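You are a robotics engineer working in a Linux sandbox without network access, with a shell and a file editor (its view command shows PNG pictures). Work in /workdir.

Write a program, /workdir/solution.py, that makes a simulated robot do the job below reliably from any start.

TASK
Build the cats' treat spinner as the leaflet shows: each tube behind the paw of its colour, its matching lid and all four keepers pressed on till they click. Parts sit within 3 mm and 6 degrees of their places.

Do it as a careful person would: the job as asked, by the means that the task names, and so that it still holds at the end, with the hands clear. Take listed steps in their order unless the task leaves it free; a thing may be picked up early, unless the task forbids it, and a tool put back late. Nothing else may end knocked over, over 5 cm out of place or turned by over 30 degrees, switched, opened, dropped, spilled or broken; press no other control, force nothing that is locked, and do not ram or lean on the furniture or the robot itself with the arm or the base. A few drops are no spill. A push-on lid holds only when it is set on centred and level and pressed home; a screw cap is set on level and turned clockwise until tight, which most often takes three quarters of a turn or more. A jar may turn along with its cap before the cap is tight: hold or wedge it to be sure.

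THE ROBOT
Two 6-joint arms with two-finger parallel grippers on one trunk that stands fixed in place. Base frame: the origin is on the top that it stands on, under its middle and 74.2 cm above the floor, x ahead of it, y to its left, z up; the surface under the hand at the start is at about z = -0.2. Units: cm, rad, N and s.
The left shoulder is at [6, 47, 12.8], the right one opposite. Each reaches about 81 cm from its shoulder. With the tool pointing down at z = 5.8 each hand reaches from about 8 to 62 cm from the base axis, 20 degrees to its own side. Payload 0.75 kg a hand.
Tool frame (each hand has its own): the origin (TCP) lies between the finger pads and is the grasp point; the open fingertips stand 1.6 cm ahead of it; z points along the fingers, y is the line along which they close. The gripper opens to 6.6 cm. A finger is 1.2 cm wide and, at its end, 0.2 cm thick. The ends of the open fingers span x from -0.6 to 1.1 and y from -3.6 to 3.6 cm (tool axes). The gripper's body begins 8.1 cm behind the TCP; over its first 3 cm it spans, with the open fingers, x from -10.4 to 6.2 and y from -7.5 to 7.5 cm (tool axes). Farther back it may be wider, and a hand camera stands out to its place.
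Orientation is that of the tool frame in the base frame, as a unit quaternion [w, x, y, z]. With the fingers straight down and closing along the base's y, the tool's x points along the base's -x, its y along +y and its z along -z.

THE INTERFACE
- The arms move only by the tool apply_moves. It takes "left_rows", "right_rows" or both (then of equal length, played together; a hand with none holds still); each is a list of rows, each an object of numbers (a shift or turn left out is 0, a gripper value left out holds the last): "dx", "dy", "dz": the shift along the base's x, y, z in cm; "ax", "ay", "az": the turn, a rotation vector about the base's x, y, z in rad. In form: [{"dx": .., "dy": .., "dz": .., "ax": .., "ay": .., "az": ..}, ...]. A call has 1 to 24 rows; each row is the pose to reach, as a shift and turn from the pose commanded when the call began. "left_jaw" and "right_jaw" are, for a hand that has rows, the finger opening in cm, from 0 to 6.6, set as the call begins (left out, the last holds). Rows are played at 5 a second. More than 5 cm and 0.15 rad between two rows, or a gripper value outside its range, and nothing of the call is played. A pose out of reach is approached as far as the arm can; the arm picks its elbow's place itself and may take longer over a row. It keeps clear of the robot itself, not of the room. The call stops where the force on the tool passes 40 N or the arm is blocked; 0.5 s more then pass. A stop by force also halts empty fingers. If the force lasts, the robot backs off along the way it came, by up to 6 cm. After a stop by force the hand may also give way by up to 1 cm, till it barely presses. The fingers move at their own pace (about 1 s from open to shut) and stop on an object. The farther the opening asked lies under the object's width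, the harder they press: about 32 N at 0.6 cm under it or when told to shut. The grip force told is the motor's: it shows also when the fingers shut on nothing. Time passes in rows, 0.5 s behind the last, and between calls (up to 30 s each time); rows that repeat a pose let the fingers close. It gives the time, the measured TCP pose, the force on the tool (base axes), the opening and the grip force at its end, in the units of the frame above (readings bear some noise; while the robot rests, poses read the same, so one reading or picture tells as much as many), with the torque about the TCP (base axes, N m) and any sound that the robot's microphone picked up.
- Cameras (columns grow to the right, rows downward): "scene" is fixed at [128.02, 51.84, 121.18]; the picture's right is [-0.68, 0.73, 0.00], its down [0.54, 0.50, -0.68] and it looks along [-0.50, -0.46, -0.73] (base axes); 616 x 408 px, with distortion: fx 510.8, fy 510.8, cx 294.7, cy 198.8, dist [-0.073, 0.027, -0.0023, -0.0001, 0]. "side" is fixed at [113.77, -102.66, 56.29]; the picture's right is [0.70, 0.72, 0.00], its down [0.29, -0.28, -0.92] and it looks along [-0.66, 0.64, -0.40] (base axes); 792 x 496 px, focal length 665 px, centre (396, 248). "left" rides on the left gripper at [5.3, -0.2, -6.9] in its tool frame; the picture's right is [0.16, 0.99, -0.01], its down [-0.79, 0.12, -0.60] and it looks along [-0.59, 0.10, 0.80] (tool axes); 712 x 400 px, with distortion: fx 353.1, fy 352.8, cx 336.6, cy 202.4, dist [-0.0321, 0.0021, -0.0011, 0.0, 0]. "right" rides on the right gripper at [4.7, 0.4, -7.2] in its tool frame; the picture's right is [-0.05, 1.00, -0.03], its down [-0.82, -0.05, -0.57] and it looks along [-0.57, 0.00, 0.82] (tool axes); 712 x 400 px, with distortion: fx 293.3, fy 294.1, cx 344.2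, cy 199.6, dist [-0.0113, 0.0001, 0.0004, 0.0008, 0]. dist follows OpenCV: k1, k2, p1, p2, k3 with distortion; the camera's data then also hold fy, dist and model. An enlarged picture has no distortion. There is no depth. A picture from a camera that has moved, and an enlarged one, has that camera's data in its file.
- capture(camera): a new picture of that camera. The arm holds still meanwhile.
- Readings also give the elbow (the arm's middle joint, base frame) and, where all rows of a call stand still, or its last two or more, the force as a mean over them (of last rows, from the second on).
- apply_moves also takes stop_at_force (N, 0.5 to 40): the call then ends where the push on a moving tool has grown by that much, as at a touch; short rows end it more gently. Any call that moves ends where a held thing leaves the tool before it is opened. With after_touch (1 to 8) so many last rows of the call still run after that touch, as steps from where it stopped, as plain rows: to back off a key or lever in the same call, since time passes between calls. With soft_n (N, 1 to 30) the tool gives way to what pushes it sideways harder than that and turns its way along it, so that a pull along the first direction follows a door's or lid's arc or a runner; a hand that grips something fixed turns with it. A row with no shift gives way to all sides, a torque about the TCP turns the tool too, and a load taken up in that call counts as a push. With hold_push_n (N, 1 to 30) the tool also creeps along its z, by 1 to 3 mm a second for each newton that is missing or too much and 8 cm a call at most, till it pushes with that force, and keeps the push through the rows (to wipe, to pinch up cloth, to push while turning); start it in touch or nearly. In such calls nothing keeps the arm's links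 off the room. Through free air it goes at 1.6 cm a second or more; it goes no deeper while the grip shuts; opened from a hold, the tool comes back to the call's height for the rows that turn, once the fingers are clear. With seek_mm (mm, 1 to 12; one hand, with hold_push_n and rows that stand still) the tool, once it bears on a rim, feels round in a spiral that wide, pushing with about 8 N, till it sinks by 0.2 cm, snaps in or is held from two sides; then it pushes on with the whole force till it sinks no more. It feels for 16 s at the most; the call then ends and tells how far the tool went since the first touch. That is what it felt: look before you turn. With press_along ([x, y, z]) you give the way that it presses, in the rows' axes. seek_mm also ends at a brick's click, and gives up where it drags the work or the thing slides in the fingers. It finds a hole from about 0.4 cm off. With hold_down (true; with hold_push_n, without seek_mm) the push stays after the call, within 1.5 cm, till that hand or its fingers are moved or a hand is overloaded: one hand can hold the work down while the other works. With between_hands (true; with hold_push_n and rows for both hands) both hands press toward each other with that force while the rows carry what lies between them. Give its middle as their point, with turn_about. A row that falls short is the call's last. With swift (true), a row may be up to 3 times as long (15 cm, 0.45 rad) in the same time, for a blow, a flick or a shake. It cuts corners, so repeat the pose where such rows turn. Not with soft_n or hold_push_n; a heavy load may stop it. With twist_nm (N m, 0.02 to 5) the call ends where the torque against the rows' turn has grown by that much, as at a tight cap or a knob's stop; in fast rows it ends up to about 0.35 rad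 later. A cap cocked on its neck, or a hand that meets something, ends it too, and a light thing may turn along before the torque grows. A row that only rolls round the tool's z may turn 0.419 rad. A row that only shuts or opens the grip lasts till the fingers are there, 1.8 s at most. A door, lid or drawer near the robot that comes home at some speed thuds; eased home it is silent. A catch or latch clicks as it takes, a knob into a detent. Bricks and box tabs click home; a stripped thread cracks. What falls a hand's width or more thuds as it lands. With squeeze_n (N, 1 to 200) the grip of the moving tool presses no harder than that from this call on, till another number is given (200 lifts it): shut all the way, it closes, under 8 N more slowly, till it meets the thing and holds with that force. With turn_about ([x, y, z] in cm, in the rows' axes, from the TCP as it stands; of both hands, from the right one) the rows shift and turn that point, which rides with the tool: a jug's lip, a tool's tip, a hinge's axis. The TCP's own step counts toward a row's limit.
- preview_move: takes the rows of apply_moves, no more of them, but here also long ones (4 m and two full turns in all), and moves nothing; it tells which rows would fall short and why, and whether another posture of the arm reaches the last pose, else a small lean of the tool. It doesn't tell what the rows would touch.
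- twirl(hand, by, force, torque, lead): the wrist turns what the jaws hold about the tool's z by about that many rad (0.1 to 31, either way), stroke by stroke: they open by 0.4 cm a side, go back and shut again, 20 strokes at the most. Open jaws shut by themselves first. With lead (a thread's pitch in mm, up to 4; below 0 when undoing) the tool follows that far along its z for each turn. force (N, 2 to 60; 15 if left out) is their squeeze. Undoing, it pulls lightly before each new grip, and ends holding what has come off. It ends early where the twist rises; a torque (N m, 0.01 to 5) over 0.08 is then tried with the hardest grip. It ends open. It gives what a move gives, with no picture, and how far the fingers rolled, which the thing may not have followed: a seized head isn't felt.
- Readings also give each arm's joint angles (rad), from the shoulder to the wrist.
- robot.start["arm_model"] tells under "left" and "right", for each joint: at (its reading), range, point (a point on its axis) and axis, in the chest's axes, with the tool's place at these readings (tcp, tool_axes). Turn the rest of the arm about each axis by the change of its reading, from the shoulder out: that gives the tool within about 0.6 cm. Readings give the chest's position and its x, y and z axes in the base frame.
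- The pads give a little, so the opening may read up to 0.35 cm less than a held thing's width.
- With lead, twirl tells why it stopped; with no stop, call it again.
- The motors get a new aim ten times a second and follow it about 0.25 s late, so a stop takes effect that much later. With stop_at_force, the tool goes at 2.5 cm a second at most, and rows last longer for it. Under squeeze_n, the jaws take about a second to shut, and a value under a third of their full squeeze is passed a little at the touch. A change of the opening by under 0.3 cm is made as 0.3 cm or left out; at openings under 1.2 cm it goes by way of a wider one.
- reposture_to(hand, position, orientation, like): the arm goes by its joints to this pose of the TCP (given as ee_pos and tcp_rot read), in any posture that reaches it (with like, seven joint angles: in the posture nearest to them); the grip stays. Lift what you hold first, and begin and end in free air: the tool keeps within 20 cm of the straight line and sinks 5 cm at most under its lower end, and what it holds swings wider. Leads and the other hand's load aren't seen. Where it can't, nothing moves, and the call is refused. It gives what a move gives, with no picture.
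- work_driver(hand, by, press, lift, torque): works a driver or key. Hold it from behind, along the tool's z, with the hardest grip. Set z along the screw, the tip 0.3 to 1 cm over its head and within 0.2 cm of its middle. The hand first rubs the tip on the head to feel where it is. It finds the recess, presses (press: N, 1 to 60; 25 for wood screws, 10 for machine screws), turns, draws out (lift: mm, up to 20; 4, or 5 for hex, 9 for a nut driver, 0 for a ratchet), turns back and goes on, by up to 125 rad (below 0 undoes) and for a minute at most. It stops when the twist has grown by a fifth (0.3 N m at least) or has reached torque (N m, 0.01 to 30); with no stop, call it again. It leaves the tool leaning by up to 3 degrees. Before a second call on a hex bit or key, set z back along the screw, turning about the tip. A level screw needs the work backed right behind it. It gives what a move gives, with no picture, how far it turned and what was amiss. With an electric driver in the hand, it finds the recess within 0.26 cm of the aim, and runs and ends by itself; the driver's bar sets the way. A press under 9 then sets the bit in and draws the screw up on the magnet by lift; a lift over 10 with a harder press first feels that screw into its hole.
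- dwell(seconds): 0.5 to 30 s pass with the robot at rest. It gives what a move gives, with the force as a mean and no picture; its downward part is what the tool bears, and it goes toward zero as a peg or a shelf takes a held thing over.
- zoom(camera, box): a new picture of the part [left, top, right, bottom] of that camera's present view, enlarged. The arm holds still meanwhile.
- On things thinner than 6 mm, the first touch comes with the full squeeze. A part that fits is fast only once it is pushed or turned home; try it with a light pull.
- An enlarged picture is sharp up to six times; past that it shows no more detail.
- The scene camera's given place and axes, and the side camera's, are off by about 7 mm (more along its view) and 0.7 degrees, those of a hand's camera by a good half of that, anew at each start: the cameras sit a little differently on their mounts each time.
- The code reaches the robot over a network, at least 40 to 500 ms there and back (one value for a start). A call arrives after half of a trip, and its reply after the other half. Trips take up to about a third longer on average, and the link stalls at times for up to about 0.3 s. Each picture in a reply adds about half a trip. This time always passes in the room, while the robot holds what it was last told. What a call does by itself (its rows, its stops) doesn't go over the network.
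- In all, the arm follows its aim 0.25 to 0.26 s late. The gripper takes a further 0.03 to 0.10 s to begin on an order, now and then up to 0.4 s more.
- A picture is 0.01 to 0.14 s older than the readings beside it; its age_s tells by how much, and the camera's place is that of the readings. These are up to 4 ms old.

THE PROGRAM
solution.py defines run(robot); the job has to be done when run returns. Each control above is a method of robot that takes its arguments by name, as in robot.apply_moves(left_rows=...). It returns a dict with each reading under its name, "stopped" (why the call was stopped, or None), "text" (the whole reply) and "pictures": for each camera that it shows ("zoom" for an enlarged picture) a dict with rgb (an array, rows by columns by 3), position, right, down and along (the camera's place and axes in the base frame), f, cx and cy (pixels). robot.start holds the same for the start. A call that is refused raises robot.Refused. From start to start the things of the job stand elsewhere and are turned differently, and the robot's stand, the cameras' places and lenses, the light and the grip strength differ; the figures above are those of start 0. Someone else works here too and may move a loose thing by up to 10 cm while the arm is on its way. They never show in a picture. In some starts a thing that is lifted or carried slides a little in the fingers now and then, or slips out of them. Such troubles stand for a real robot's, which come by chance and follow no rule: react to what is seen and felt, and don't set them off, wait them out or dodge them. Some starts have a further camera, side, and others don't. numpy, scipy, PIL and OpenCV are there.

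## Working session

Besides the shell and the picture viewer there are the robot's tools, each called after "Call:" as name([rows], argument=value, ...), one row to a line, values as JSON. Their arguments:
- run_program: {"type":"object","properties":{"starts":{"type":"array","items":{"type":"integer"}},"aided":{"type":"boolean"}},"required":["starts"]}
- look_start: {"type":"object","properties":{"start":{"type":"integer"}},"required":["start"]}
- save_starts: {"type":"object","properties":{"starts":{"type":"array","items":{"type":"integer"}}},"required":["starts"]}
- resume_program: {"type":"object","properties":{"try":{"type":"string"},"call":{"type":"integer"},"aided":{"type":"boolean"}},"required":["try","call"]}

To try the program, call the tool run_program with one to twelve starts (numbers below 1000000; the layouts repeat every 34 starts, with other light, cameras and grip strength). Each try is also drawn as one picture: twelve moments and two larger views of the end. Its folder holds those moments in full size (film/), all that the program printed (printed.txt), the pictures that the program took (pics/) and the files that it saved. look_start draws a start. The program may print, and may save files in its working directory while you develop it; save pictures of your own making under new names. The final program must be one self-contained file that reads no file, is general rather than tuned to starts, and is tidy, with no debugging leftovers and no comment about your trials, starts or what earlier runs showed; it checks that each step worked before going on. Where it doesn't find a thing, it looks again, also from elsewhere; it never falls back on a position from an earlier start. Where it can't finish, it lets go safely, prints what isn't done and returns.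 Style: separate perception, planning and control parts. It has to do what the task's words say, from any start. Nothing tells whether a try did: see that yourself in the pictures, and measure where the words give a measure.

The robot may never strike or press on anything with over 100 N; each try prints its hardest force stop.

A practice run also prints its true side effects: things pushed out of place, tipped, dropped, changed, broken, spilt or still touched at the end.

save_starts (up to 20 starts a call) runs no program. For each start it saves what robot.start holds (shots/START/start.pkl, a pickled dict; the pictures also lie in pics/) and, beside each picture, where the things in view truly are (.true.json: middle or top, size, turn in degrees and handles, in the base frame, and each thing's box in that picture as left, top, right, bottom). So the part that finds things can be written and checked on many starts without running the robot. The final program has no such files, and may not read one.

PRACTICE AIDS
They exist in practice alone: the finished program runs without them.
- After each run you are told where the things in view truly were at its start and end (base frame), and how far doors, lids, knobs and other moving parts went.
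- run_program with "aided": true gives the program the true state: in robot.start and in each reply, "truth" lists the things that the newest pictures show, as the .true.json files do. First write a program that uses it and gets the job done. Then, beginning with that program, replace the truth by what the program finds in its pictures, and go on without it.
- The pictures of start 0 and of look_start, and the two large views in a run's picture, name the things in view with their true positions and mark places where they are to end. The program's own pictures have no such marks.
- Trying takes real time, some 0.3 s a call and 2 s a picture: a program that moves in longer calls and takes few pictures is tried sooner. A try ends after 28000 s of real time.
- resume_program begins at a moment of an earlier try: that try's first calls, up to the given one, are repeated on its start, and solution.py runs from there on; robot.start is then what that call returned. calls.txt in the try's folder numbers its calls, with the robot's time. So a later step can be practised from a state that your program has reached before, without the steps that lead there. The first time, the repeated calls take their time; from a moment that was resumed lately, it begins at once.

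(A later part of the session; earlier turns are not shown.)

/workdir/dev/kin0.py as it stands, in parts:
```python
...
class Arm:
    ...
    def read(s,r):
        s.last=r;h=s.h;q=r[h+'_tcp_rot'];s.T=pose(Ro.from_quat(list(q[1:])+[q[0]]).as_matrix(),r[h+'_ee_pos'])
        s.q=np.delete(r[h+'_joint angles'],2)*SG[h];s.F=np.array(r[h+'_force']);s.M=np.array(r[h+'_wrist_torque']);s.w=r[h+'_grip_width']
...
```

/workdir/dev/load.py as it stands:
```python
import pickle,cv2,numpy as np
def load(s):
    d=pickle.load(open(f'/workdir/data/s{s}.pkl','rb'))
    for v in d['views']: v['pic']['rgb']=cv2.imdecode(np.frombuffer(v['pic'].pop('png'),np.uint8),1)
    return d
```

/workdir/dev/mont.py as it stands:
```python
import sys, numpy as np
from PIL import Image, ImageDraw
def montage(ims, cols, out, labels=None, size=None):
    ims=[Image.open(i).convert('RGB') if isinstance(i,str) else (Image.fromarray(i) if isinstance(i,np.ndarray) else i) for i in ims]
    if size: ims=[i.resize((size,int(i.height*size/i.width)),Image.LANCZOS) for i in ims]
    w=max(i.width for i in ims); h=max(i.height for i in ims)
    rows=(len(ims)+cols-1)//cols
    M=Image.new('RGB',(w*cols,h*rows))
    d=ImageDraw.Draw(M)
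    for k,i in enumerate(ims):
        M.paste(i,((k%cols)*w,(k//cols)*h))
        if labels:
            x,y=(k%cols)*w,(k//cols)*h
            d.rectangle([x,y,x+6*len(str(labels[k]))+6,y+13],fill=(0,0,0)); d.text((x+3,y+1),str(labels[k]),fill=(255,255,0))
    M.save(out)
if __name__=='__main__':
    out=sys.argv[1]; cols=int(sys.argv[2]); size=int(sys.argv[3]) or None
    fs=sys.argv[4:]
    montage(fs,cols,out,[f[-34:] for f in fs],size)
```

View /workdir/view/m1.png

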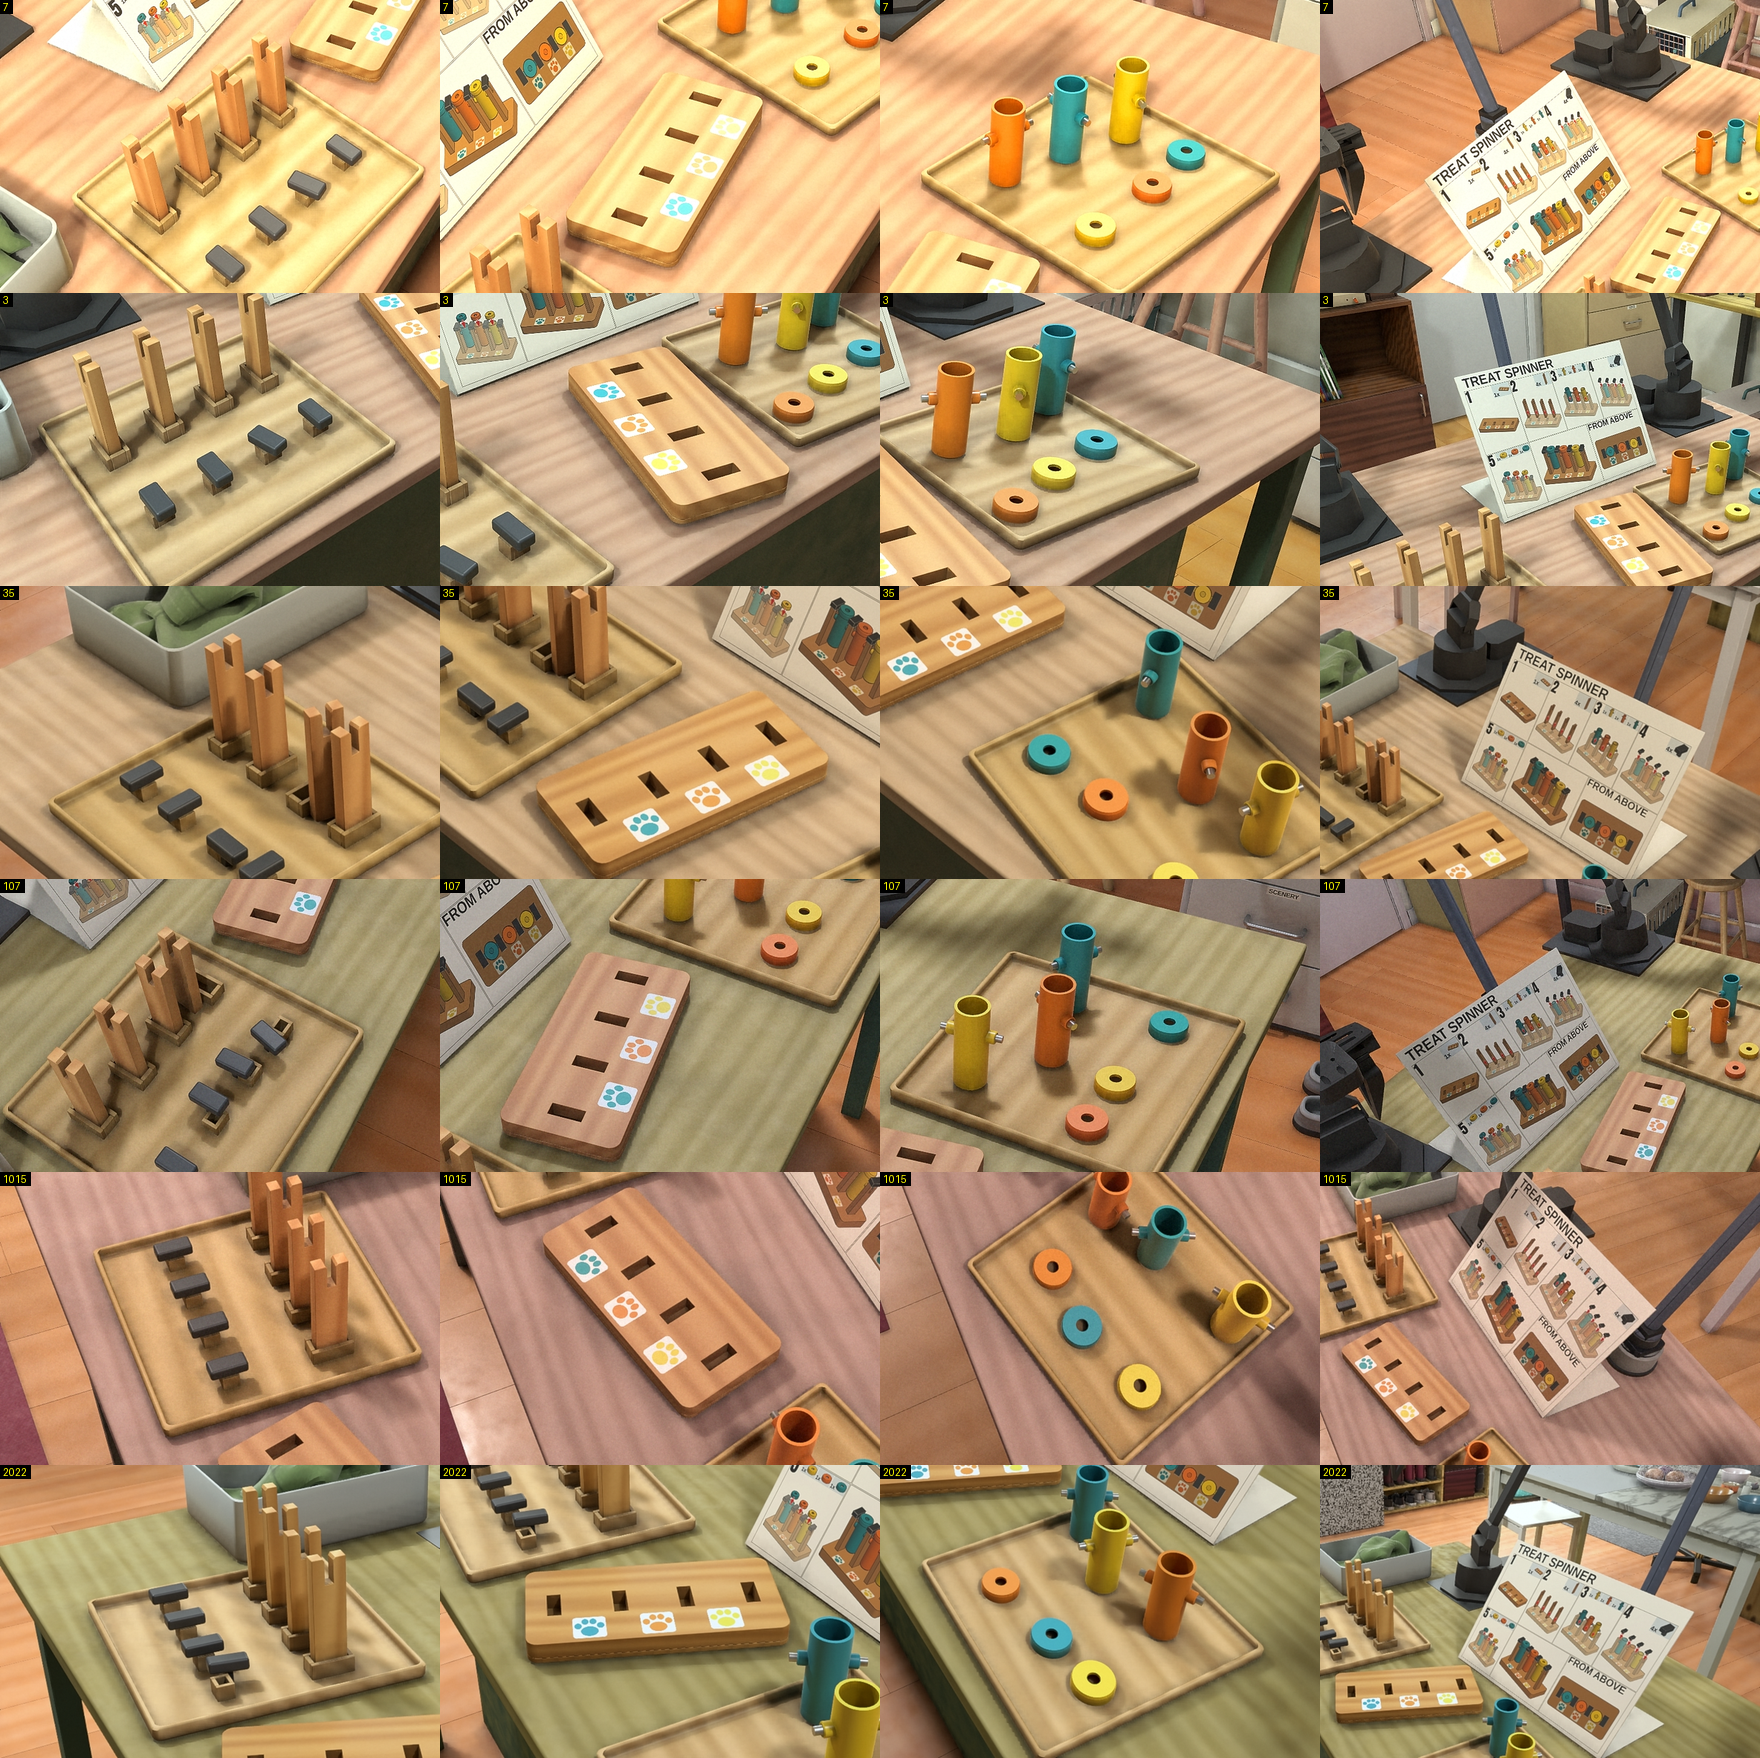

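```bash
cd /workdir; mkdir -p src; cat > src/00_head.py <<'E'
"""Builds the cats' treat spinner in the leaflet's order: uprights, tubes, keepers, lids.

Perception fits edge models of the parts to the pictures of all cameras. Planning picks
a hand, a grasp and a free way for each part. Control guides the part by sight until it
is over its seat, then feels it in and presses it home. Units are cm, rad, N and s.
"""
import itertools
from dataclasses import dataclass, field

import cv2
import numpy as np
from scipy.ndimage import gaussian_filter1d
from scipy.spatial.transform import Rotation
E
cat > src/10_geometry.py <<'E'
# ======================================================================================
# Geometry
# ======================================================================================

X, Y, Z = np.eye(3)
DEG = np.pi / 180


def unit(vectors):
    return vectors / np.maximum(np.linalg.norm(vectors, axis=-1, keepdims=True), 1e-9)


def length(vectors):
    return np.linalg.norm(vectors, axis=-1)


def dots(a, b):
    return np.sum(a * b, axis=-1)


def wrap(angle, period=2 * np.pi):
    return (angle + period / 2) % period - period / 2


def ramp(value, zero, one):
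    return np.clip((value - zero) / (one - zero), 0, 1)


def turn(vector):
    return cv2.Rodrigues(np.asarray(vector, float))[0]


def turn_vector(matrix):
    return Rotation.from_matrix(matrix).as_rotvec()


def pose(place=(0, 0, 0), axes=None):
    result = np.eye(4)
    result[:3, 3] = place
    if axes is not None:
        result[:3, :3] = axes
    return result


def inverse(frame):
    return pose(-frame[:3, :3].T @ frame[:3, 3], frame[:3, :3].T)


def shifted(frame, shift):
    return pose(frame[:3, 3] + shift, frame[:3, :3])


def carry(frame, points):
    return np.asarray(points) @ frame[:3, :3].T + frame[:3, 3]


def from_twist(twist):
    return pose(twist[:3], turn(twist[3:6]))


def to_twist(frame):
    return np.r_[frame[:3, 3], turn_vector(frame[:3, :3])]


def difference(start, end):
    """The shift and turn, in base axes, that lead from one pose to another."""
    return np.r_[end[:3, 3] - start[:3, 3], turn_vector(end[:3, :3] @ start[:3, :3].T)]


def moved(frame, step):
    return pose(frame[:3, 3] + step[:3], turn(step[3:]) @ frame[:3, :3])


def heading(vector):
    return np.arctan2(vector[1], vector[0])


def lean(frame):
    return np.arccos(np.clip(frame[2, 2], -1, 1))


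class Shape:
    """A rigid thing as convex solids and as short pieces of the edges that show on it.

    A piece of edge has a point, a direction, the normals of the two faces that meet in
    it, the radius with which it is rounded, its length, a weight and the thing's tone.
    """

    def __init__(self, tone, step):
        self.tone, self.step = tone, step
        self.pieces, self.solids, self.skin = [], [], []

    def piece(self, point, along, faces, size, radius=0.0, weight=1.0, tone=None):
        tone = TONES.index(tone or self.tone)
        self.pieces.append(np.r_[point, along, faces[0], faces[1], radius, size, weight, tone])

    def line(self, start, end, faces, step=None, **style):
        start, span = np.array(start, float), np.subtract(end, start)
        count = max(1, round(length(span) / (step or self.step)))
        for share in (np.arange(count) + 0.5) / count:
            self.piece(start + share * span, unit(span), faces, length(span) / count, **style)

    def ring(self, centre, axis, radius, hole=False, arc=(0, 2 * np.pi), **style):
        """The rim of a disc or of a hole that faces along the axis."""
        first = X if abs(axis[0]) < 0.5 else Y
        second = np.cross(np.abs(axis), first)
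        span = arc[1] - arc[0]
        count = max(round(span * radius / self.step), round(span * 1.6))
        for angle in arc[0] + span * (np.arange(count) + 0.5) / count:
            out = np.cos(angle) * first + np.sin(angle) * second
            self.piece(centre + radius * out, np.cross(axis, out), (axis, -out if hole else out),
                       span * radius / count, **style)

    def outline(self, centre, size, corner=0.0, kind="rim", up=Z, **style):
        """A level rectangle with round corners: a rim, the rim of a hole or a print."""
        centre, half = np.array(centre, float), np.r_[size, 0] / 2
        for out in (X, Y, -X, -Y):
            along = np.cross(Z, out)
            reach = along * (abs(along @ half) - corner)
            side = {"rim": out, "hole": -out, "print": 0.01 * out - up}[kind]
            self.line(centre + out * half - reach, centre + out * half + reach, (up, side), **style)
            if corner and kind == "rim" and "radius" not in style:
                arc = (heading(out), heading(out) + np.pi / 2)
                self.ring(centre + (out + along) * (half - corner), up, corner, arc=arc, **style)

    def block(self, centre, size, axes=np.eye(3)):
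        """A solid box without edges."""
        normals = np.r_[axes.T, -axes.T]
        self.solids.append(np.c_[normals, normals @ centre + np.tile(size, 2) / 2])
        grid = [np.linspace(-side / 2, side / 2, 2 + int(side / (3 * self.step))) for side in size]
        self.skin.extend(centre + axes @ point for point in itertools.product(*grid))

    def box(self, centre, size, radius=0.0, **style):
        self.block(centre, np.array(size) - 0.6 * radius)
        half = np.array(size) / 2 - radius
        for along, first, second in ((X, Y, Z), (Y, Z, X), (Z, X, Y)):
            for a, b in itertools.product((first, -first), (second, -second)):
                middle = centre + (a + b) * half
                self.line(middle - along * half, middle + along * half, (a, b),
                          radius=radius, **style)

    def cylinder(self, start, end, radius, rims=(True, True), **style):
        start, end = np.array(start, float), np.array(end, float)
        axis = unit(end - start)
        first = X if abs(axis[0]) < 0.5 else Y
        round_about = np.array([turn(axis * k * np.pi / 6) @ first for k in range(12)])
        for k in range(0, 12, 3):
            self.line(start, end, (round_about[k], round_about[k - 3]), radius=radius, **style)
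        for shown, centre, out in zip(rims, (start, end), (-axis, axis)):
            if shown:
                self.ring(centre, out, radius, **style)
        walls = np.c_[round_about, round_about @ start + 0.975 * radius]
        self.solids.append(np.r_[walls, [np.r_[axis, axis @ end], np.r_[-axis, -axis @ start]]])
        for centre in np.linspace(start, end, 2 + int(length(end - start) / 2)):
            self.skin.extend(centre + radius * round_about[::1 if radius > 1 else 3])

    def finish(self):
        self.pieces = np.array(self.pieces).reshape(-1, 16)
        self.first_planes = np.cumsum([0] + [len(solid) for solid in self.solids[:-1]])
        self.planes = np.vstack(self.solids)
        self.skin = np.array(self.skin)
        self.low, self.high = self.skin.min(axis=0), self.skin.max(axis=0)
        return self

    def distance(self, points):
        """A lower bound on how far the points lie outside the thing."""
        gaps = points @ self.planes[:, :3].T - self.planes[:, 3]
        return np.maximum.reduceat(gaps, self.first_planes, axis=-1).min(axis=-1)

    def hides(self, points, eye, margin):
        """Which of the points the thing, grown by the margin, hides from the eye."""
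        gaps = self.planes[:, 3] + margin - points @ self.planes[:, :3].T
        rates = (eye - points) @ self.planes[:, :3].T
        shares = gaps / np.where(np.abs(rates) < 1e-9, 1e-9, rates)
        enter = np.maximum.reduceat(np.where(rates < 0, shares, 0), self.first_planes, axis=1)
        leave = np.minimum.reduceat(np.where(rates < 0, 1, shares), self.first_planes, axis=1)
        return np.any(np.maximum(enter, 0) < np.minimum(leave, 1), axis=1)


class Frame:
    """A pose within a parent frame, with what is believed of it ahead of the next look.

    The belief is a mean and a covariance over shift, turn (own axes) and relative size.
    """

    def __init__(self, local=None, parent=None):
        self.parent, self.size = parent, 1.0
        self.believe(np.eye(4) if local is None else local, 0, 0)

    def believe(self, local, shift, twist, size=0.0):
        """Sets the pose; the spreads of its shift and turn are given in the parent's axes."""
        self.local, self.mean, self.mean_size = local.copy(), local.copy(), self.size
        self.cov = np.zeros((7, 7))
        for first, spread in ((0, shift), (3, twist)):
            root = local[:3, :3].T * spread
            self.cov[first:first + 3, first:first + 3] = root @ root.T
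        self.cov[6, 6] = size ** 2
        self.cov += 1e-12 * np.eye(7)
        self.fitted_cov = self.cov.copy()

    def attach(self, parent, world, shift, twist):
        self.parent = parent
        self.believe(inverse(parent.world) @ world, shift, twist)

    def nudge(self, step):
        self.local = self.local @ from_twist(step)
        self.size *= np.exp(step[6])

    def offset(self):
        return np.r_[to_twist(inverse(self.mean) @ self.local), np.log(self.size / self.mean_size)]

    def lineage(self):
        return [self] + (self.parent.lineage() if self.parent else [])

    @property
    def world(self):
        return self.parent.world @ self.local if self.parent else self.local

    @property
    def place(self):
        return self.world[:3, 3]


class Body(Frame):
    """A frame with a shape. Its margin is how much it is grown where it hides others."""

    def __init__(self, kind, shape, local=None, parent=None, size=1.0, margin=-0.04):
        super().__init__(local, parent)
        self.kind, self.shape, self.margin = kind, shape, margin
        self.size = self.mean_size = size

    @property
    def centre(self):
        return carry(self.world, self.size * (self.shape.low + self.shape.high) / 2)

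    def skin(self):
        return carry(self.world, self.size * self.shape.skin)

    def own(self, points):
        return carry(inverse(self.world), points) / self.size

    def distance(self, points):
        return self.size * self.shape.distance(self.own(points))

    def hides(self, points, eye):
        return self.shape.hides(self.own(points), self.own(eye), self.margin)
E
cat > src/30_vision.py <<'E'
# ======================================================================================
# Perception: pictures, edges, searching and fitting
# ======================================================================================

def hue_saturation_value(rgb):
    hsv = cv2.cvtColor(np.asarray(rgb, np.float32).reshape(1, -1, 3) / 255, cv2.COLOR_RGB2HSV)
    return np.moveaxis(hsv.reshape(np.shape(rgb)), -1, 0)


def tone_match(rgb, tone):
    """How well colours fit a tone, from 0 to 1."""
    hue, saturation, value = hue_saturation_value(rgb)
    if tone == "any":
        return np.ones_like(hue)
    if tone == "dark":
        return ramp(saturation * value, 0.16, 0.09) * ramp(value, 0.75, 0.55)
    if tone == "pale":
        return ramp(saturation, 0.4, 0.22) * ramp(value, 0.15, 0.3)
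    middle, width, least = HUES[tone]
    return (ramp(np.abs(wrap(hue - middle, 360)), width + 7, width)
            * ramp(saturation, least - 0.15, least))


class View:
    """A picture without distortion, and the frame on which its camera sits."""

    def __init__(self, camera, picture, frame, mount=np.eye(4)):
        self.camera, self.frame, self.mount = camera, frame, mount
        self.focal = np.array([picture["f"], picture.get("fy", picture["f"])])
        self.middle = np.array([picture["cx"], picture["cy"]]) - 0.5
        self.rgb = cv2.GaussianBlur(picture["rgb"].astype(np.float32), (0, 0), 0.9)
        self.extent = np.array(self.rgb.shape[1::-1])
        light = np.log(self.rgb + 50)
        self.slopes = [cv2.Scharr(light, -1, 1 - k, k, scale=1 / 32) for k in (0, 1)]
        self.grain = float(np.median(length(self.slopes[0][::3, ::3])))
        self.maps = {}

    @property
    def world(self):
        return self.frame.world @ self.mount

    def project(self, points):
        seen = carry(inverse(self.world), points)
        depth = seen[..., 2]
        return self.middle + self.focal * seen[..., :2] / np.maximum(depth, 0.5)[..., None], depth

    def shows(self, points, border=3):
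        pixels, depth = self.project(points)
        inside = np.all((pixels > border) & (pixels < self.extent - 1 - border), axis=-1)
        return inside & (depth > 2)

    def colours(self, points):
        return sample(self.rgb, self.project(points)[0][None])[0]

    def strength(self, across, along):
        """From the colour slopes across and along a line, how much of an edge it is (0 to 1)."""
        edge = np.maximum(length(across) - 1.5 * length(along), 0) ** 2
        return edge / (edge + (0.01 + 2 * self.grain) ** 2)

    def edge_map(self, direction, reach):
        """Where there is an edge with this normal, in twelfths of pi, within reach pixels."""
        if direction not in self.maps:
            c, s = np.float32([np.cos(direction * np.pi / 12), np.sin(direction * np.pi / 12)])
            dx, dy = self.slopes
            self.maps[direction] = self.strength(c * dx + s * dy, c * dy - s * dx)
        if (direction, reach) not in self.maps:
            disc = cv2.getStructuringElement(cv2.MORPH_ELLIPSE, (reach | 1, reach | 1))
            spread = cv2.GaussianBlur(cv2.dilate(self.maps[direction], disc), (0, 0), 0.4 * reach)
            self.maps[direction, reach] = spread - 0.5 * cv2.blur(spread, (8 * reach + 9,) * 2)
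        return self.maps[direction, reach]

    def tone_map(self, tone):
        if tone not in self.maps:
            self.maps[tone] = (0.1 + 0.9 * tone_match(self.rgb, tone)).astype(np.float32)
        return self.maps[tone]


def sample(image, pixels):
    return cv2.remap(image, pixels.astype(np.float32), None, cv2.INTER_LINEAR,
                     borderMode=cv2.BORDER_REPLICATE)


class Trace:
    """The pieces of a body's edges that a view should show, and what it shows near them."""

    def __init__(self, view, body, screens, clip=True):
        self.view, self.body = view, body
        camera, world, pieces = view.world, body.world, body.shape.pieces
        points = carry(world, body.size * pieces[:, :3])
        along, first, second = (pieces[:, k:k + 3] @ world[:3, :3].T for k in (3, 6, 9))
        radius, size = body.size * pieces[:, 12], body.size * pieces[:, 13]
        to_eye = camera[:3, 3] - points
        square = to_eye - along * dots(to_eye, along)[:, None]
        facing = np.array([dots(first, unit(square)), dots(second, unit(square))])
        crease = facing.min(axis=0) > 0
        side = np.cross(along, unit(square))
        side *= np.where(dots(side, first + second) < 0, -1, 1)[:, None]
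        near = np.minimum(radius / length(square), 0.9)[:, None]
        graze = side * np.sqrt(1 - near ** 2) + unit(square) * near
        points = points + radius[:, None] * np.where(crease[:, None], unit(first + second), graze)
        keep = np.where(crease, (radius < 0.12) & (facing.min(axis=0) > 0.12),
                        facing.max(axis=0) > 0.05) & (length(square) > 0.25 * length(to_eye))
        if clip:
            keep &= view.shows(points)
        for screen in screens:
            if keep.any():
                keep[keep] = ~screen.hides(points[keep], camera[:3, 3])
        self.index = np.flatnonzero(keep)
        self.points, self.crease, self.side = points[keep], crease[keep], side[keep]
        self.tones = pieces[keep, 15].astype(int)
        self.pixels, depth = view.project(self.points)
        run = view.project(self.points + 0.01 * along[keep])[0] - self.pixels
        out = view.project(self.points + 0.01 * self.side)[0] - self.pixels
        self.along = unit(run)
        self.normal = self.along[:, ::-1] * (1, -1)
        self.normal *= np.where(dots(self.normal, out) < 0, -1, 1)[:, None]
        self.span = 100 * length(run) * size[keep]
        self.zoom = view.focal[0] / depth
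        self.weight = pieces[keep, 14] * np.where(self.crease, 0.6, 1) * ramp(self.span, 0, 2)
        self.noise = np.hypot(0.5, self.zoom * (0.015 + 0.5 * self.crease * radius[keep]))
        slope = np.c_[self.normal * view.focal, -dots(self.normal, self.pixels - view.middle)]
        self.slope = slope @ camera[:3, :3].T / depth[:, None]

    def __len__(self):
        return len(self.points)

    def jacobian(self, frame):
        """How the pieces move across their edges, in pixels, as the frame is nudged."""
        sign = (frame in self.body.lineage()) - (frame in self.view.frame.lineage())
        if not sign and frame is not self.body:
            return np.zeros((len(self), 7))
        world = frame.world
        lever = self.points - world[:3, 3]
        return np.c_[sign * self.slope @ world[:3, :3],
                     sign * np.cross(lever, self.slope) @ world[:3, :3],
                     (frame is self.body) * dots(lever, self.slope)]

    def scan(self, reach):
        """Finds the edges across each piece: their strengths and offsets, pixel by pixel."""
        view, steps = self.view, np.arange(-reach - 3, reach + 4)
        lines = self.pixels[:, None] + steps[:, None] * self.normal[:, None]
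        stride = (np.clip(self.span, 3, 16)[:, None] * self.along)[:, None]
        taps = [lines + share * stride for share in (-0.4, -0.2, 0, 0.2, 0.4)]
        dx, dy = (np.mean([sample(slope, tap) for tap in taps], axis=0) for slope in view.slopes)
        nx, ny = self.normal.T[:, :, None, None]
        height = length(nx * dx + ny * dy)
        before, here, after = height[:, 2:-4], height[:, 3:-3], height[:, 4:-2]
        peak = (here > before) & (here >= after)
        vertex = 0.5 * (before - after) / np.minimum(before + after - 2 * here, -1e-9)
        self.offsets = steps[3:-3] + np.where(peak, vertex, 0)
        strongest = cv2.dilate(height, np.ones((1, 7)))[:, 3:-3]
        strength = view.strength(nx * dx + ny * dy, nx * dy - ny * dx)[:, 3:-3]
        self.peaks = peak * strength * ramp(here / (strongest + 1e-9), 0.15, 0.6)
        colours = sample(view.rgb, lines)
        for tone in np.unique(self.tones):
            rows = self.tones == tone
            match = tone_match(colours[rows], TONES[tone])
            self.peaks[rows] *= 0.1 + 0.9 * match[:, :-6]
        self.reach = reach
        return self

    def support(self):
        """For each piece, how well an edge of the picture lies on it (0 to 1)."""
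        return np.max(self.peaks * np.exp(-(self.offsets / (3 * self.noise[:, None])) ** 2), axis=1)


def trace_all(views, bodies, screens):
    traces = (Trace(view, body, screens) for view in views for body in bodies)
    return [trace for trace in traces if len(trace)]


def support(views, body, screens):
    """The share of a body's visible edges that the views bear out, and their summed weight."""
    traces = [trace.scan(6) for trace in trace_all(views, [body], screens)]
    seen = sum(trace.weight.sum() for trace in traces)
    return sum(trace.weight @ trace.support() for trace in traces) / max(seen, 1e-6), seen


def align(views, bodies, screens, frame, tries=1500):
    """Searches at random, within what is believed of a frame, for where its edges match."""
    traces = [trace for trace in trace_all(views, bodies, screens) if trace.jacobian(frame).any()]
    if not traces:
        return
    root, start = np.linalg.cholesky(frame.cov), frame.offset()
    jacobian = np.vstack([trace.jacobian(frame) for trace in traces])
    spread = length(jacobian @ root)
    reach = int(np.clip(3.5 * spread.max(), 6, 150))
    peaks = np.vstack([trace.scan(reach).peaks for trace in traces])
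    weight = np.concatenate([trace.weight for trace in traces])
    groups = np.repeat(np.arange(len(traces)), [len(trace) for trace in traces])
    chosen = slice(None, None, 1 + len(peaks) // 500)
    peaks, weight, groups, jacobian, spread = (
        values[chosen] for values in (peaks, weight, groups, jacobian, spread))
    weight *= min(1, 60 / weight.sum())
    random = np.random.default_rng(0)
    swarm = np.r_[[np.linalg.solve(root, start)], 1.2 * random.standard_normal((2 * tries, 7))]
    rows = np.arange(len(peaks)) * peaks.shape[1]
    for heat in (0.35, 0.25, 0.17, 0.11, 0.07, 0.04):
        merit = np.zeros(peaks.shape, np.float32)
        for group in np.unique(groups):
            blur = max(1.2, 0.8 * heat * np.median(spread[groups == group]))
            near = gaussian_filter1d(peaks[groups == group], blur, mode="constant") * 2.5 * blur
            merit[groups == group] = np.log(0.2 + np.minimum(near, 1))
        moves = ((swarm @ root.T - start) @ jacobian.T + reach + 0.5).astype(int)
        scores = merit.ravel()[rows + np.clip(moves, 0, 2 * reach)] @ weight
        best = swarm[np.argsort(0.5 * dots(swarm, swarm) - scores)[:tries // 40]]
        brood = np.repeat(best, 40, axis=0)
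        scatter = heat * random.uniform(0.2, 1.5, (len(brood), 1))
        swarm = np.r_[best, brood + scatter * random.standard_normal(brood.shape)]
    frame.nudge(root @ best[0] - start)


def refine(views, bodies, screens, frames, widths=(4.0, 2.0, 1.2)):
    """Adjusts the frames together, by robust least squares, so that the edges meet."""
    prior = np.zeros((7 * len(frames),) * 2)
    for k, frame in enumerate(frames):
        prior[7 * k:7 * k + 7, 7 * k:7 * k + 7] = np.linalg.inv(frame.cov)
    stiffness = prior
    for width in widths:
        traces = [trace.scan(int(4 * width + 2)) for trace in trace_all(views, bodies, screens)]
        if not traces:
            break
        jacobian = np.vstack([np.hstack([t.jacobian(frame) for frame in frames]) for t in traces])
        peaks, offsets, noise, weight = (
            np.concatenate([getattr(trace, name) for trace in traces])
            for name in ("peaks", "offsets", "noise", "weight"))
        start = np.concatenate([frame.offset() for frame in frames])
        step, rows = np.zeros(len(start)), np.arange(len(peaks))
        for narrowing in (1.3, 1.0, 0.8, 0.7):
            miss = (offsets - (jacobian @ step)[:, None]) / (width * narrowing * noise[:, None])
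            pull = peaks / (1 + 0.5 * miss ** 2) ** 2
            best = pull.argmax(axis=1)
            weighted = jacobian.T * (0.3 * weight * pull[rows, best] / noise ** 2)
            stiffness = prior + weighted @ jacobian
            step = np.linalg.solve(stiffness, weighted @ offsets[rows, best] - prior @ start)
        for frame, part in zip(frames, step.reshape(-1, 7)):
            frame.nudge(part)
    cov = np.linalg.inv(stiffness)
    for k, frame in enumerate(frames):
        frame.fitted_cov = cov[7 * k:7 * k + 7, 7 * k:7 * k + 7]


def sweep(views, body, poses, reach, step, count):
    """Slides a body in each of the poses over a level square; gives the best (score, pose)."""
    cells = 2 * int(reach / step) + 1
    level = body.parent.world[:3, :3]
    across = step * level[:, :2]
    corner = -(cells // 2) * across.sum(axis=1)
    flags = cv2.INTER_NEAREST | cv2.WARP_INVERSE_MAP
    scores = np.zeros((len(poses), cells, cells), np.float32)
    for score, local in zip(scores, poses):
        body.local, total = local, 1e-6
        for view in views:
            trace, camera = Trace(view, body, [body], clip=False), view.world
            lens = np.c_[np.r_[np.diag(view.focal), [[0, 0]]], np.r_[view.middle, 1]]
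            lens = lens @ camera[:3, :3].T
            slack = max(2, round(1.2 * step * view.focal[0] / view.project(body.place)[1]))
            directions = np.round(heading(trace.normal.T) * 12 / np.pi).astype(int) % 12
            for k in range(0, len(trace), 1 + len(trace) // 70):
                on_edge = trace.points[k] + corner - camera[:3, 3]
                within = on_edge - trace.side[k] * (1.5 + 0.6 * slack) / trace.zoom[k]
                edge, tone = (
                    cv2.warpPerspective(image, lens @ np.c_[across, point], (cells, cells),
                                        flags=flags)
                    for image, point in ((view.edge_map(directions[k], slack), on_edge),
                                         (view.tone_map(TONES[trace.tones[k]]), within)))
                score += trace.weight[k] * edge * tone
                total += trace.weight[k]
        score /= total
    best = scores.max(axis=0)
    rows, columns = np.nonzero(best >= cv2.dilate(best, np.ones((5, 5))))
    found = []
    for k in np.argsort(-best[rows, columns])[:count]:
        row, column = rows[k], columns[k]
        shift = step * np.array([column - cells // 2, row - cells // 2, 0])
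        found.append((best[row, column], shifted(poses[scores[:, row, column].argmax()], shift)))
    return found
E
cat > dev/lib.py <<'E'
import glob,sys,pickle,time
sys.path.insert(0,'/workdir/dev')
from mont import montage
from load import load
def source(upto='99',skip=()):
    g={'__name__':'lib'}
    for f in sorted(glob.glob('/workdir/src/*.py')):
        n=f.split('/')[-1][:2]
        if n<=upto and n not in skip: exec(compile(open(f).read(),f,'exec'),g)
    return g
import numpy as np, cv2
np.set_printoptions(precision=2,suppress=True,linewidth=200)
def overlay(G,view,bodies,screens,k=1):
    im=cv2.resize(np.clip(view.rgb,0,255).astype(np.uint8),None,fx=k,fy=k,interpolation=cv2.INTER_CUBIC)
    for t in G['trace_all']([view],bodies,screens):
        s=t.scan(6).support()
        for p,a,l,q in zip(t.pixels,t.along,t.span,s):
            p=(p+.5)*k-.5;d=a*min(l,14)*k*.3
            cv2.line(im,tuple(((p-d)*16).astype(int)),tuple(((p+d)*16).astype(int)),(0,255,0) if q>.35 else (255,0,255),1,cv2.LINE_AA,4)
    return im
E
cat > dev/dims.py <<'E'
from lib import *
G=source('30',skip=('20',)); 
G['TONES']=("any","dark","pale","wood","teal","orange","yellow")
G['HUES']={"wood":(30,20,0.25),"teal":(182,25,0.4),"orange":(21,11,0.5),"yellow":(54,11,0.5)}
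globals().update({k:v for k,v in G.items() if k[:2]!='__'})
D=dict(board=dict(L=27,W=13,H=2.6,c=1.5,pitch=7,su=1.5,sv=3.7,v0=0,pw=3.8,ph=3.8,pv=-4.2),
 upright=dict(t=1.4,w=3.6,H=13,slot=1.15,depth=2.7,ch=.25),
 tube=dict(R=1.9,r=1.65,H=10,ax=7,cr=.7,cl=2.65,pr=.42,pl=3.45),
 keeper=dict(t=2,w=4.2,H=2.9,h=1.3,rr=.22),
 lid=dict(R=2.25,H=1.3,r=.65,Rt=2.2),
 tray=dict(L=29,W=29,H=1.4,t=.6))
def mk(kind,d,tone=None):
    globals().update({'_'+k:v for k,v in d.items()})
    if kind=='board':
        s=Shape('wood',.6); s.block((0,0,_H/2),(_L-1,_W-1,_H)); s.outline((0,0,_H),(_L,_W),_c)
        for k in range(4): s.outline(((k-1.5)*_pitch,_v0,_H),(_su,_sv),kind='hole')
        for k in range(3): s.outline(((k-1)*_pitch,_pv,_H+.02),(_pw,_ph),.4,kind='print',tone='pale')
    if kind=='upright':
        s=Shape('wood',.4); s.block((0,0,(_H-_depth)/2),(_t,_w,_H-_depth)); p=(_w-_slot)/2
        for b in(Y,-Y):
            s.block(b*(_w-p)/2+Z*(_H-_depth/2-.1),(_t,p,_depth-.2))
            s.line(b*_w/2+Z*_H-X*_t/2,b*_w/2+Z*_H+X*_t/2,(b,Z))
            for a in(X,-X):
                c=a*(_t/2-.05)+b*(_w/2-.05); s.line(c+2.4*Z,c+Z*_H,(a,b),radius=.05)
                c=a*_t/2+b*_slot/2; s.line(c+Z*(_H-_depth),c+Z*(_H-_ch),(a,-b))
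                s.line(c+Z*_H+b*_ch,a*_t/2+b*_w/2+Z*_H,(a,Z))
            c=b*(_slot/2+_ch)+Z*_H; s.line(c-X*_t/2,c+X*_t/2,(Z,unit(Z-b)))
        for a in(X,-X): s.line(a*_t/2+Z*(_H-_depth)-Y*_slot/2,a*_t/2+Z*(_H-_depth)+Y*_slot/2,(a,Z))
    if kind=='tube':
        s=Shape(tone,.4); s.cylinder((0,0,0),(0,0,_H),_R); s.ring(Z*_H,Z,_r,hole=True)
        for a in(X,-X): s.cylinder(a*_R+Z*_ax,a*_cl+Z*_ax,_cr,(0,1)); s.cylinder(a*_cl+Z*_ax,a*_pl+Z*_ax,_pr,(0,1),tone='any')
    if kind=='keeper':
        s=Shape('dark',.3); s.box(Z*(_H-_h/2),(_t,_w,_h),_rr)
    if kind=='lid':
        s=Shape(tone,.4); s.cylinder((0,0,0),(0,0,_H-.1),_R,(1,0)); s.ring(Z*_H,Z,_r,hole=True); s.ring(Z*_H,Z,_Rt)
    if kind=='tray':
        s=Shape('wood',1); s.block((0,0,.25),(_L,_W,.5)); s.outline((0,0,_H-.3),(_L-.6,_W-.6),.5,radius=.3)
    return s.finish()
N={'spinner board':'board','slotted upright':'upright','treat tube':'tube','black keeper':'keeper','tube lid':'lid'}
def campose(p): 
    u,_,v=np.linalg.svd(np.c_[p['right'],p['down'],p['along']]); return pose(p['position'],u@v)
def scene(s):
    d=load(s); cams={}; views=[]
    for v in d['views']:
        if v['tag']!='survey': continue
        if v['cam'] not in cams:
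            cams[v['cam']]=f=Frame(); f.believe(campose(v['pic']),.7,.01)
        views.append(View(v['cam'],v['pic'],cams[v['cam']]))
    T=[t for t in d['start']['truth'] if t['name'] in N]; sc=T[0]['size'][0]/27; bodies=[]
    for t in T:
        k=N[t['name']]; tone=None
        if k in('tube','lid'):
            c=np.array(t['centre'])+([1.3,0,.7] if k=='lid' else [0,0,4]); v=[v for v in views if v.shows(c)][0]
            tone=max(['teal','orange','yellow'],key=lambda n:tone_match(v.colours(c[None]),n)[0])
        b=Body(k,mk(k,D[k],tone),size=sc); b.tone=tone
        b.believe(pose(t['centre'][:2]+[t['foot_top_z'][0]],turn(Z*t['yaw']*DEG)),.04,.05 if t['tilt'] else (.003,.003,.01)); bodies.append(b)
    for c in cams.values():
        for _ in range(2): align(views,bodies,bodies,c)
    refine(views,bodies,bodies,list(cams.values())+bodies)
    return views,bodies,list(cams.values())
if __name__=='__main__':
    t0=time.time(); S=[scene(s) for s in[3,35,107,2022]]; print(time.time()-t0)
    keys=[(k,n) for k in D if k!='tray' for n in D[k] if (k,n)!=('board','L')]
    for width in [8,5,3,2,1.5,1.2]:
        Hs=np.eye(len(keys))/.3**2; g=np.zeros(len(keys))
        for views,bodies,cams in S:
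            for b in bodies: b.shape=mk(b.kind,D[b.kind],b.tone)
            refine(views,bodies,bodies,cams+bodies,(2,))
            for b in bodies:
                alt={i:mk(k,{**D[k],n:D[k][n]+1e-4},b.tone).pieces for i,(k,n) in enumerate(keys) if k==b.kind}
                for t in trace_all(views,[b],bodies):
                    t.scan(int(3*width)); pull=t.peaks/(1+.5*(t.offsets/width/t.noise[:,None])**2)**2; j=pull.argmax(1); r=np.arange(len(j))
                    J=np.zeros((len(t),len(keys)))
                    for i,P in alt.items():
                        if P.shape!=b.shape.pieces.shape: continue
                        dP=(P-b.shape.pieces)[t.index]*1e4*b.size; J[:,i]=dots(dP[:,:3]@b.world[:3,:3].T+dP[:,12:13]*t.side,t.slope)
                    w=pull[r,j]/t.noise**2; Hs+=(J.T*w)@J; g+=(J.T*w)@t.offsets[r,j]
        st=np.linalg.solve(Hs,g)*1.3
        for (k,n),x in zip(keys,st): D[k][n]+=x
    for k in D: print(k,{n:round(float(x),3) for n,x in D[k].items()})
    for views,bodies,cams in S: print([round(float(support(views,b,bodies)[0]),2) for b in bodies],[(c.offset()[:3],c.offset()[3:6]/DEG) for c in cams])
    views,bodies,cams=S[0]
    montage([overlay(G,views[i],bodies,bodies,1.2 if i>4 else 1.5) for i in(4,5,2,0)],2,'/workdir/view/m1.png')
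E
cd dev; python3 dims.py
```

```text
7.683945894241333
board {'L': 27.0, 'W': 12.998, 'H': 2.597, 'c': 1.294, 'pitch': 7.003, 'su': 1.5, 'sv': 3.653, 'v0': 0.003, 'pw': 3.459, 'ph': 3.472, 'pv': -4.284}
upright {'t': 1.4, 'w': 3.572, 'H': 13.0, 'slot': 0.947, 'depth': 2.84, 'ch': 0.145}
tube {'R': 1.859, 'r': 1.539, 'H': 9.961, 'ax': 6.58, 'cr': 0.695, 'cl': 2.649, 'pr': 0.4, 'pl': 3.447}
keeper {'t': 1.991, 'w': 4.16, 'H': 2.925, 'h': 1.312, 'rr': 0.327}
lid {'R': 2.225, 'H': 1.298, 'r': 0.627, 'Rt': 2.15}
tray {'L': 29.0, 'W': 29.0, 'H': 1.4, 't': 0.6}
[0.83, 0.68, 0.73, 0.77, 0.74, 0.58, 0.62, 0.7, 0.84, 0.86, 0.9, 0.9, 0.88, 0.78, 0.85] [(array([-0.26,  0.25, -0.13]), array([0.71, 0.43, 0.54])), (array([-0.31,  0.28, -0.1 ]), array([-0.16,  0.21,  0.28]))]
[0.85, 0.76, 0.76, 0.75, 0.86, 0.6, 0.72, 0.56, 0.91, 0.93, 0.88, 0.88, 0.09, 0.87, 0.88] [(array([0.48, 0.72, 0.23]), array([-0.47, -0.12,  0.05])), (array([0.04, 0.08, 0.96]), array([-0.09,  0.14, -0.2 ]))]
[0.86, 0.72, 0.74, 0.75, 0.76, 0.57, 0.67, 0.52, 0.91, 0.8, 0.72, 0.74, 0.79, 0.82, 0.59] [(array([ 0.12, -0.43, -1.5 ]), array([ 0.03, -0.52,  0.24])), (array([-0.28, -0.18,  0.01]), array([ 0.31,  0.16, -0.1 ]))]
[0.86, 0.72, 0.74, 0.76, 0.8, 0.6, 0.69, 0.68, 0.9, 0.88, 0.87, 0.79, 0.84, 0.9, 0.89] [(array([-0.74, -0.36, -0.47]), array([ 0.2 , -0.19,  0.67])), (array([ 0.07, -0.41,  0.11]), array([ 0.37,  0.13, -0.09]))]
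```

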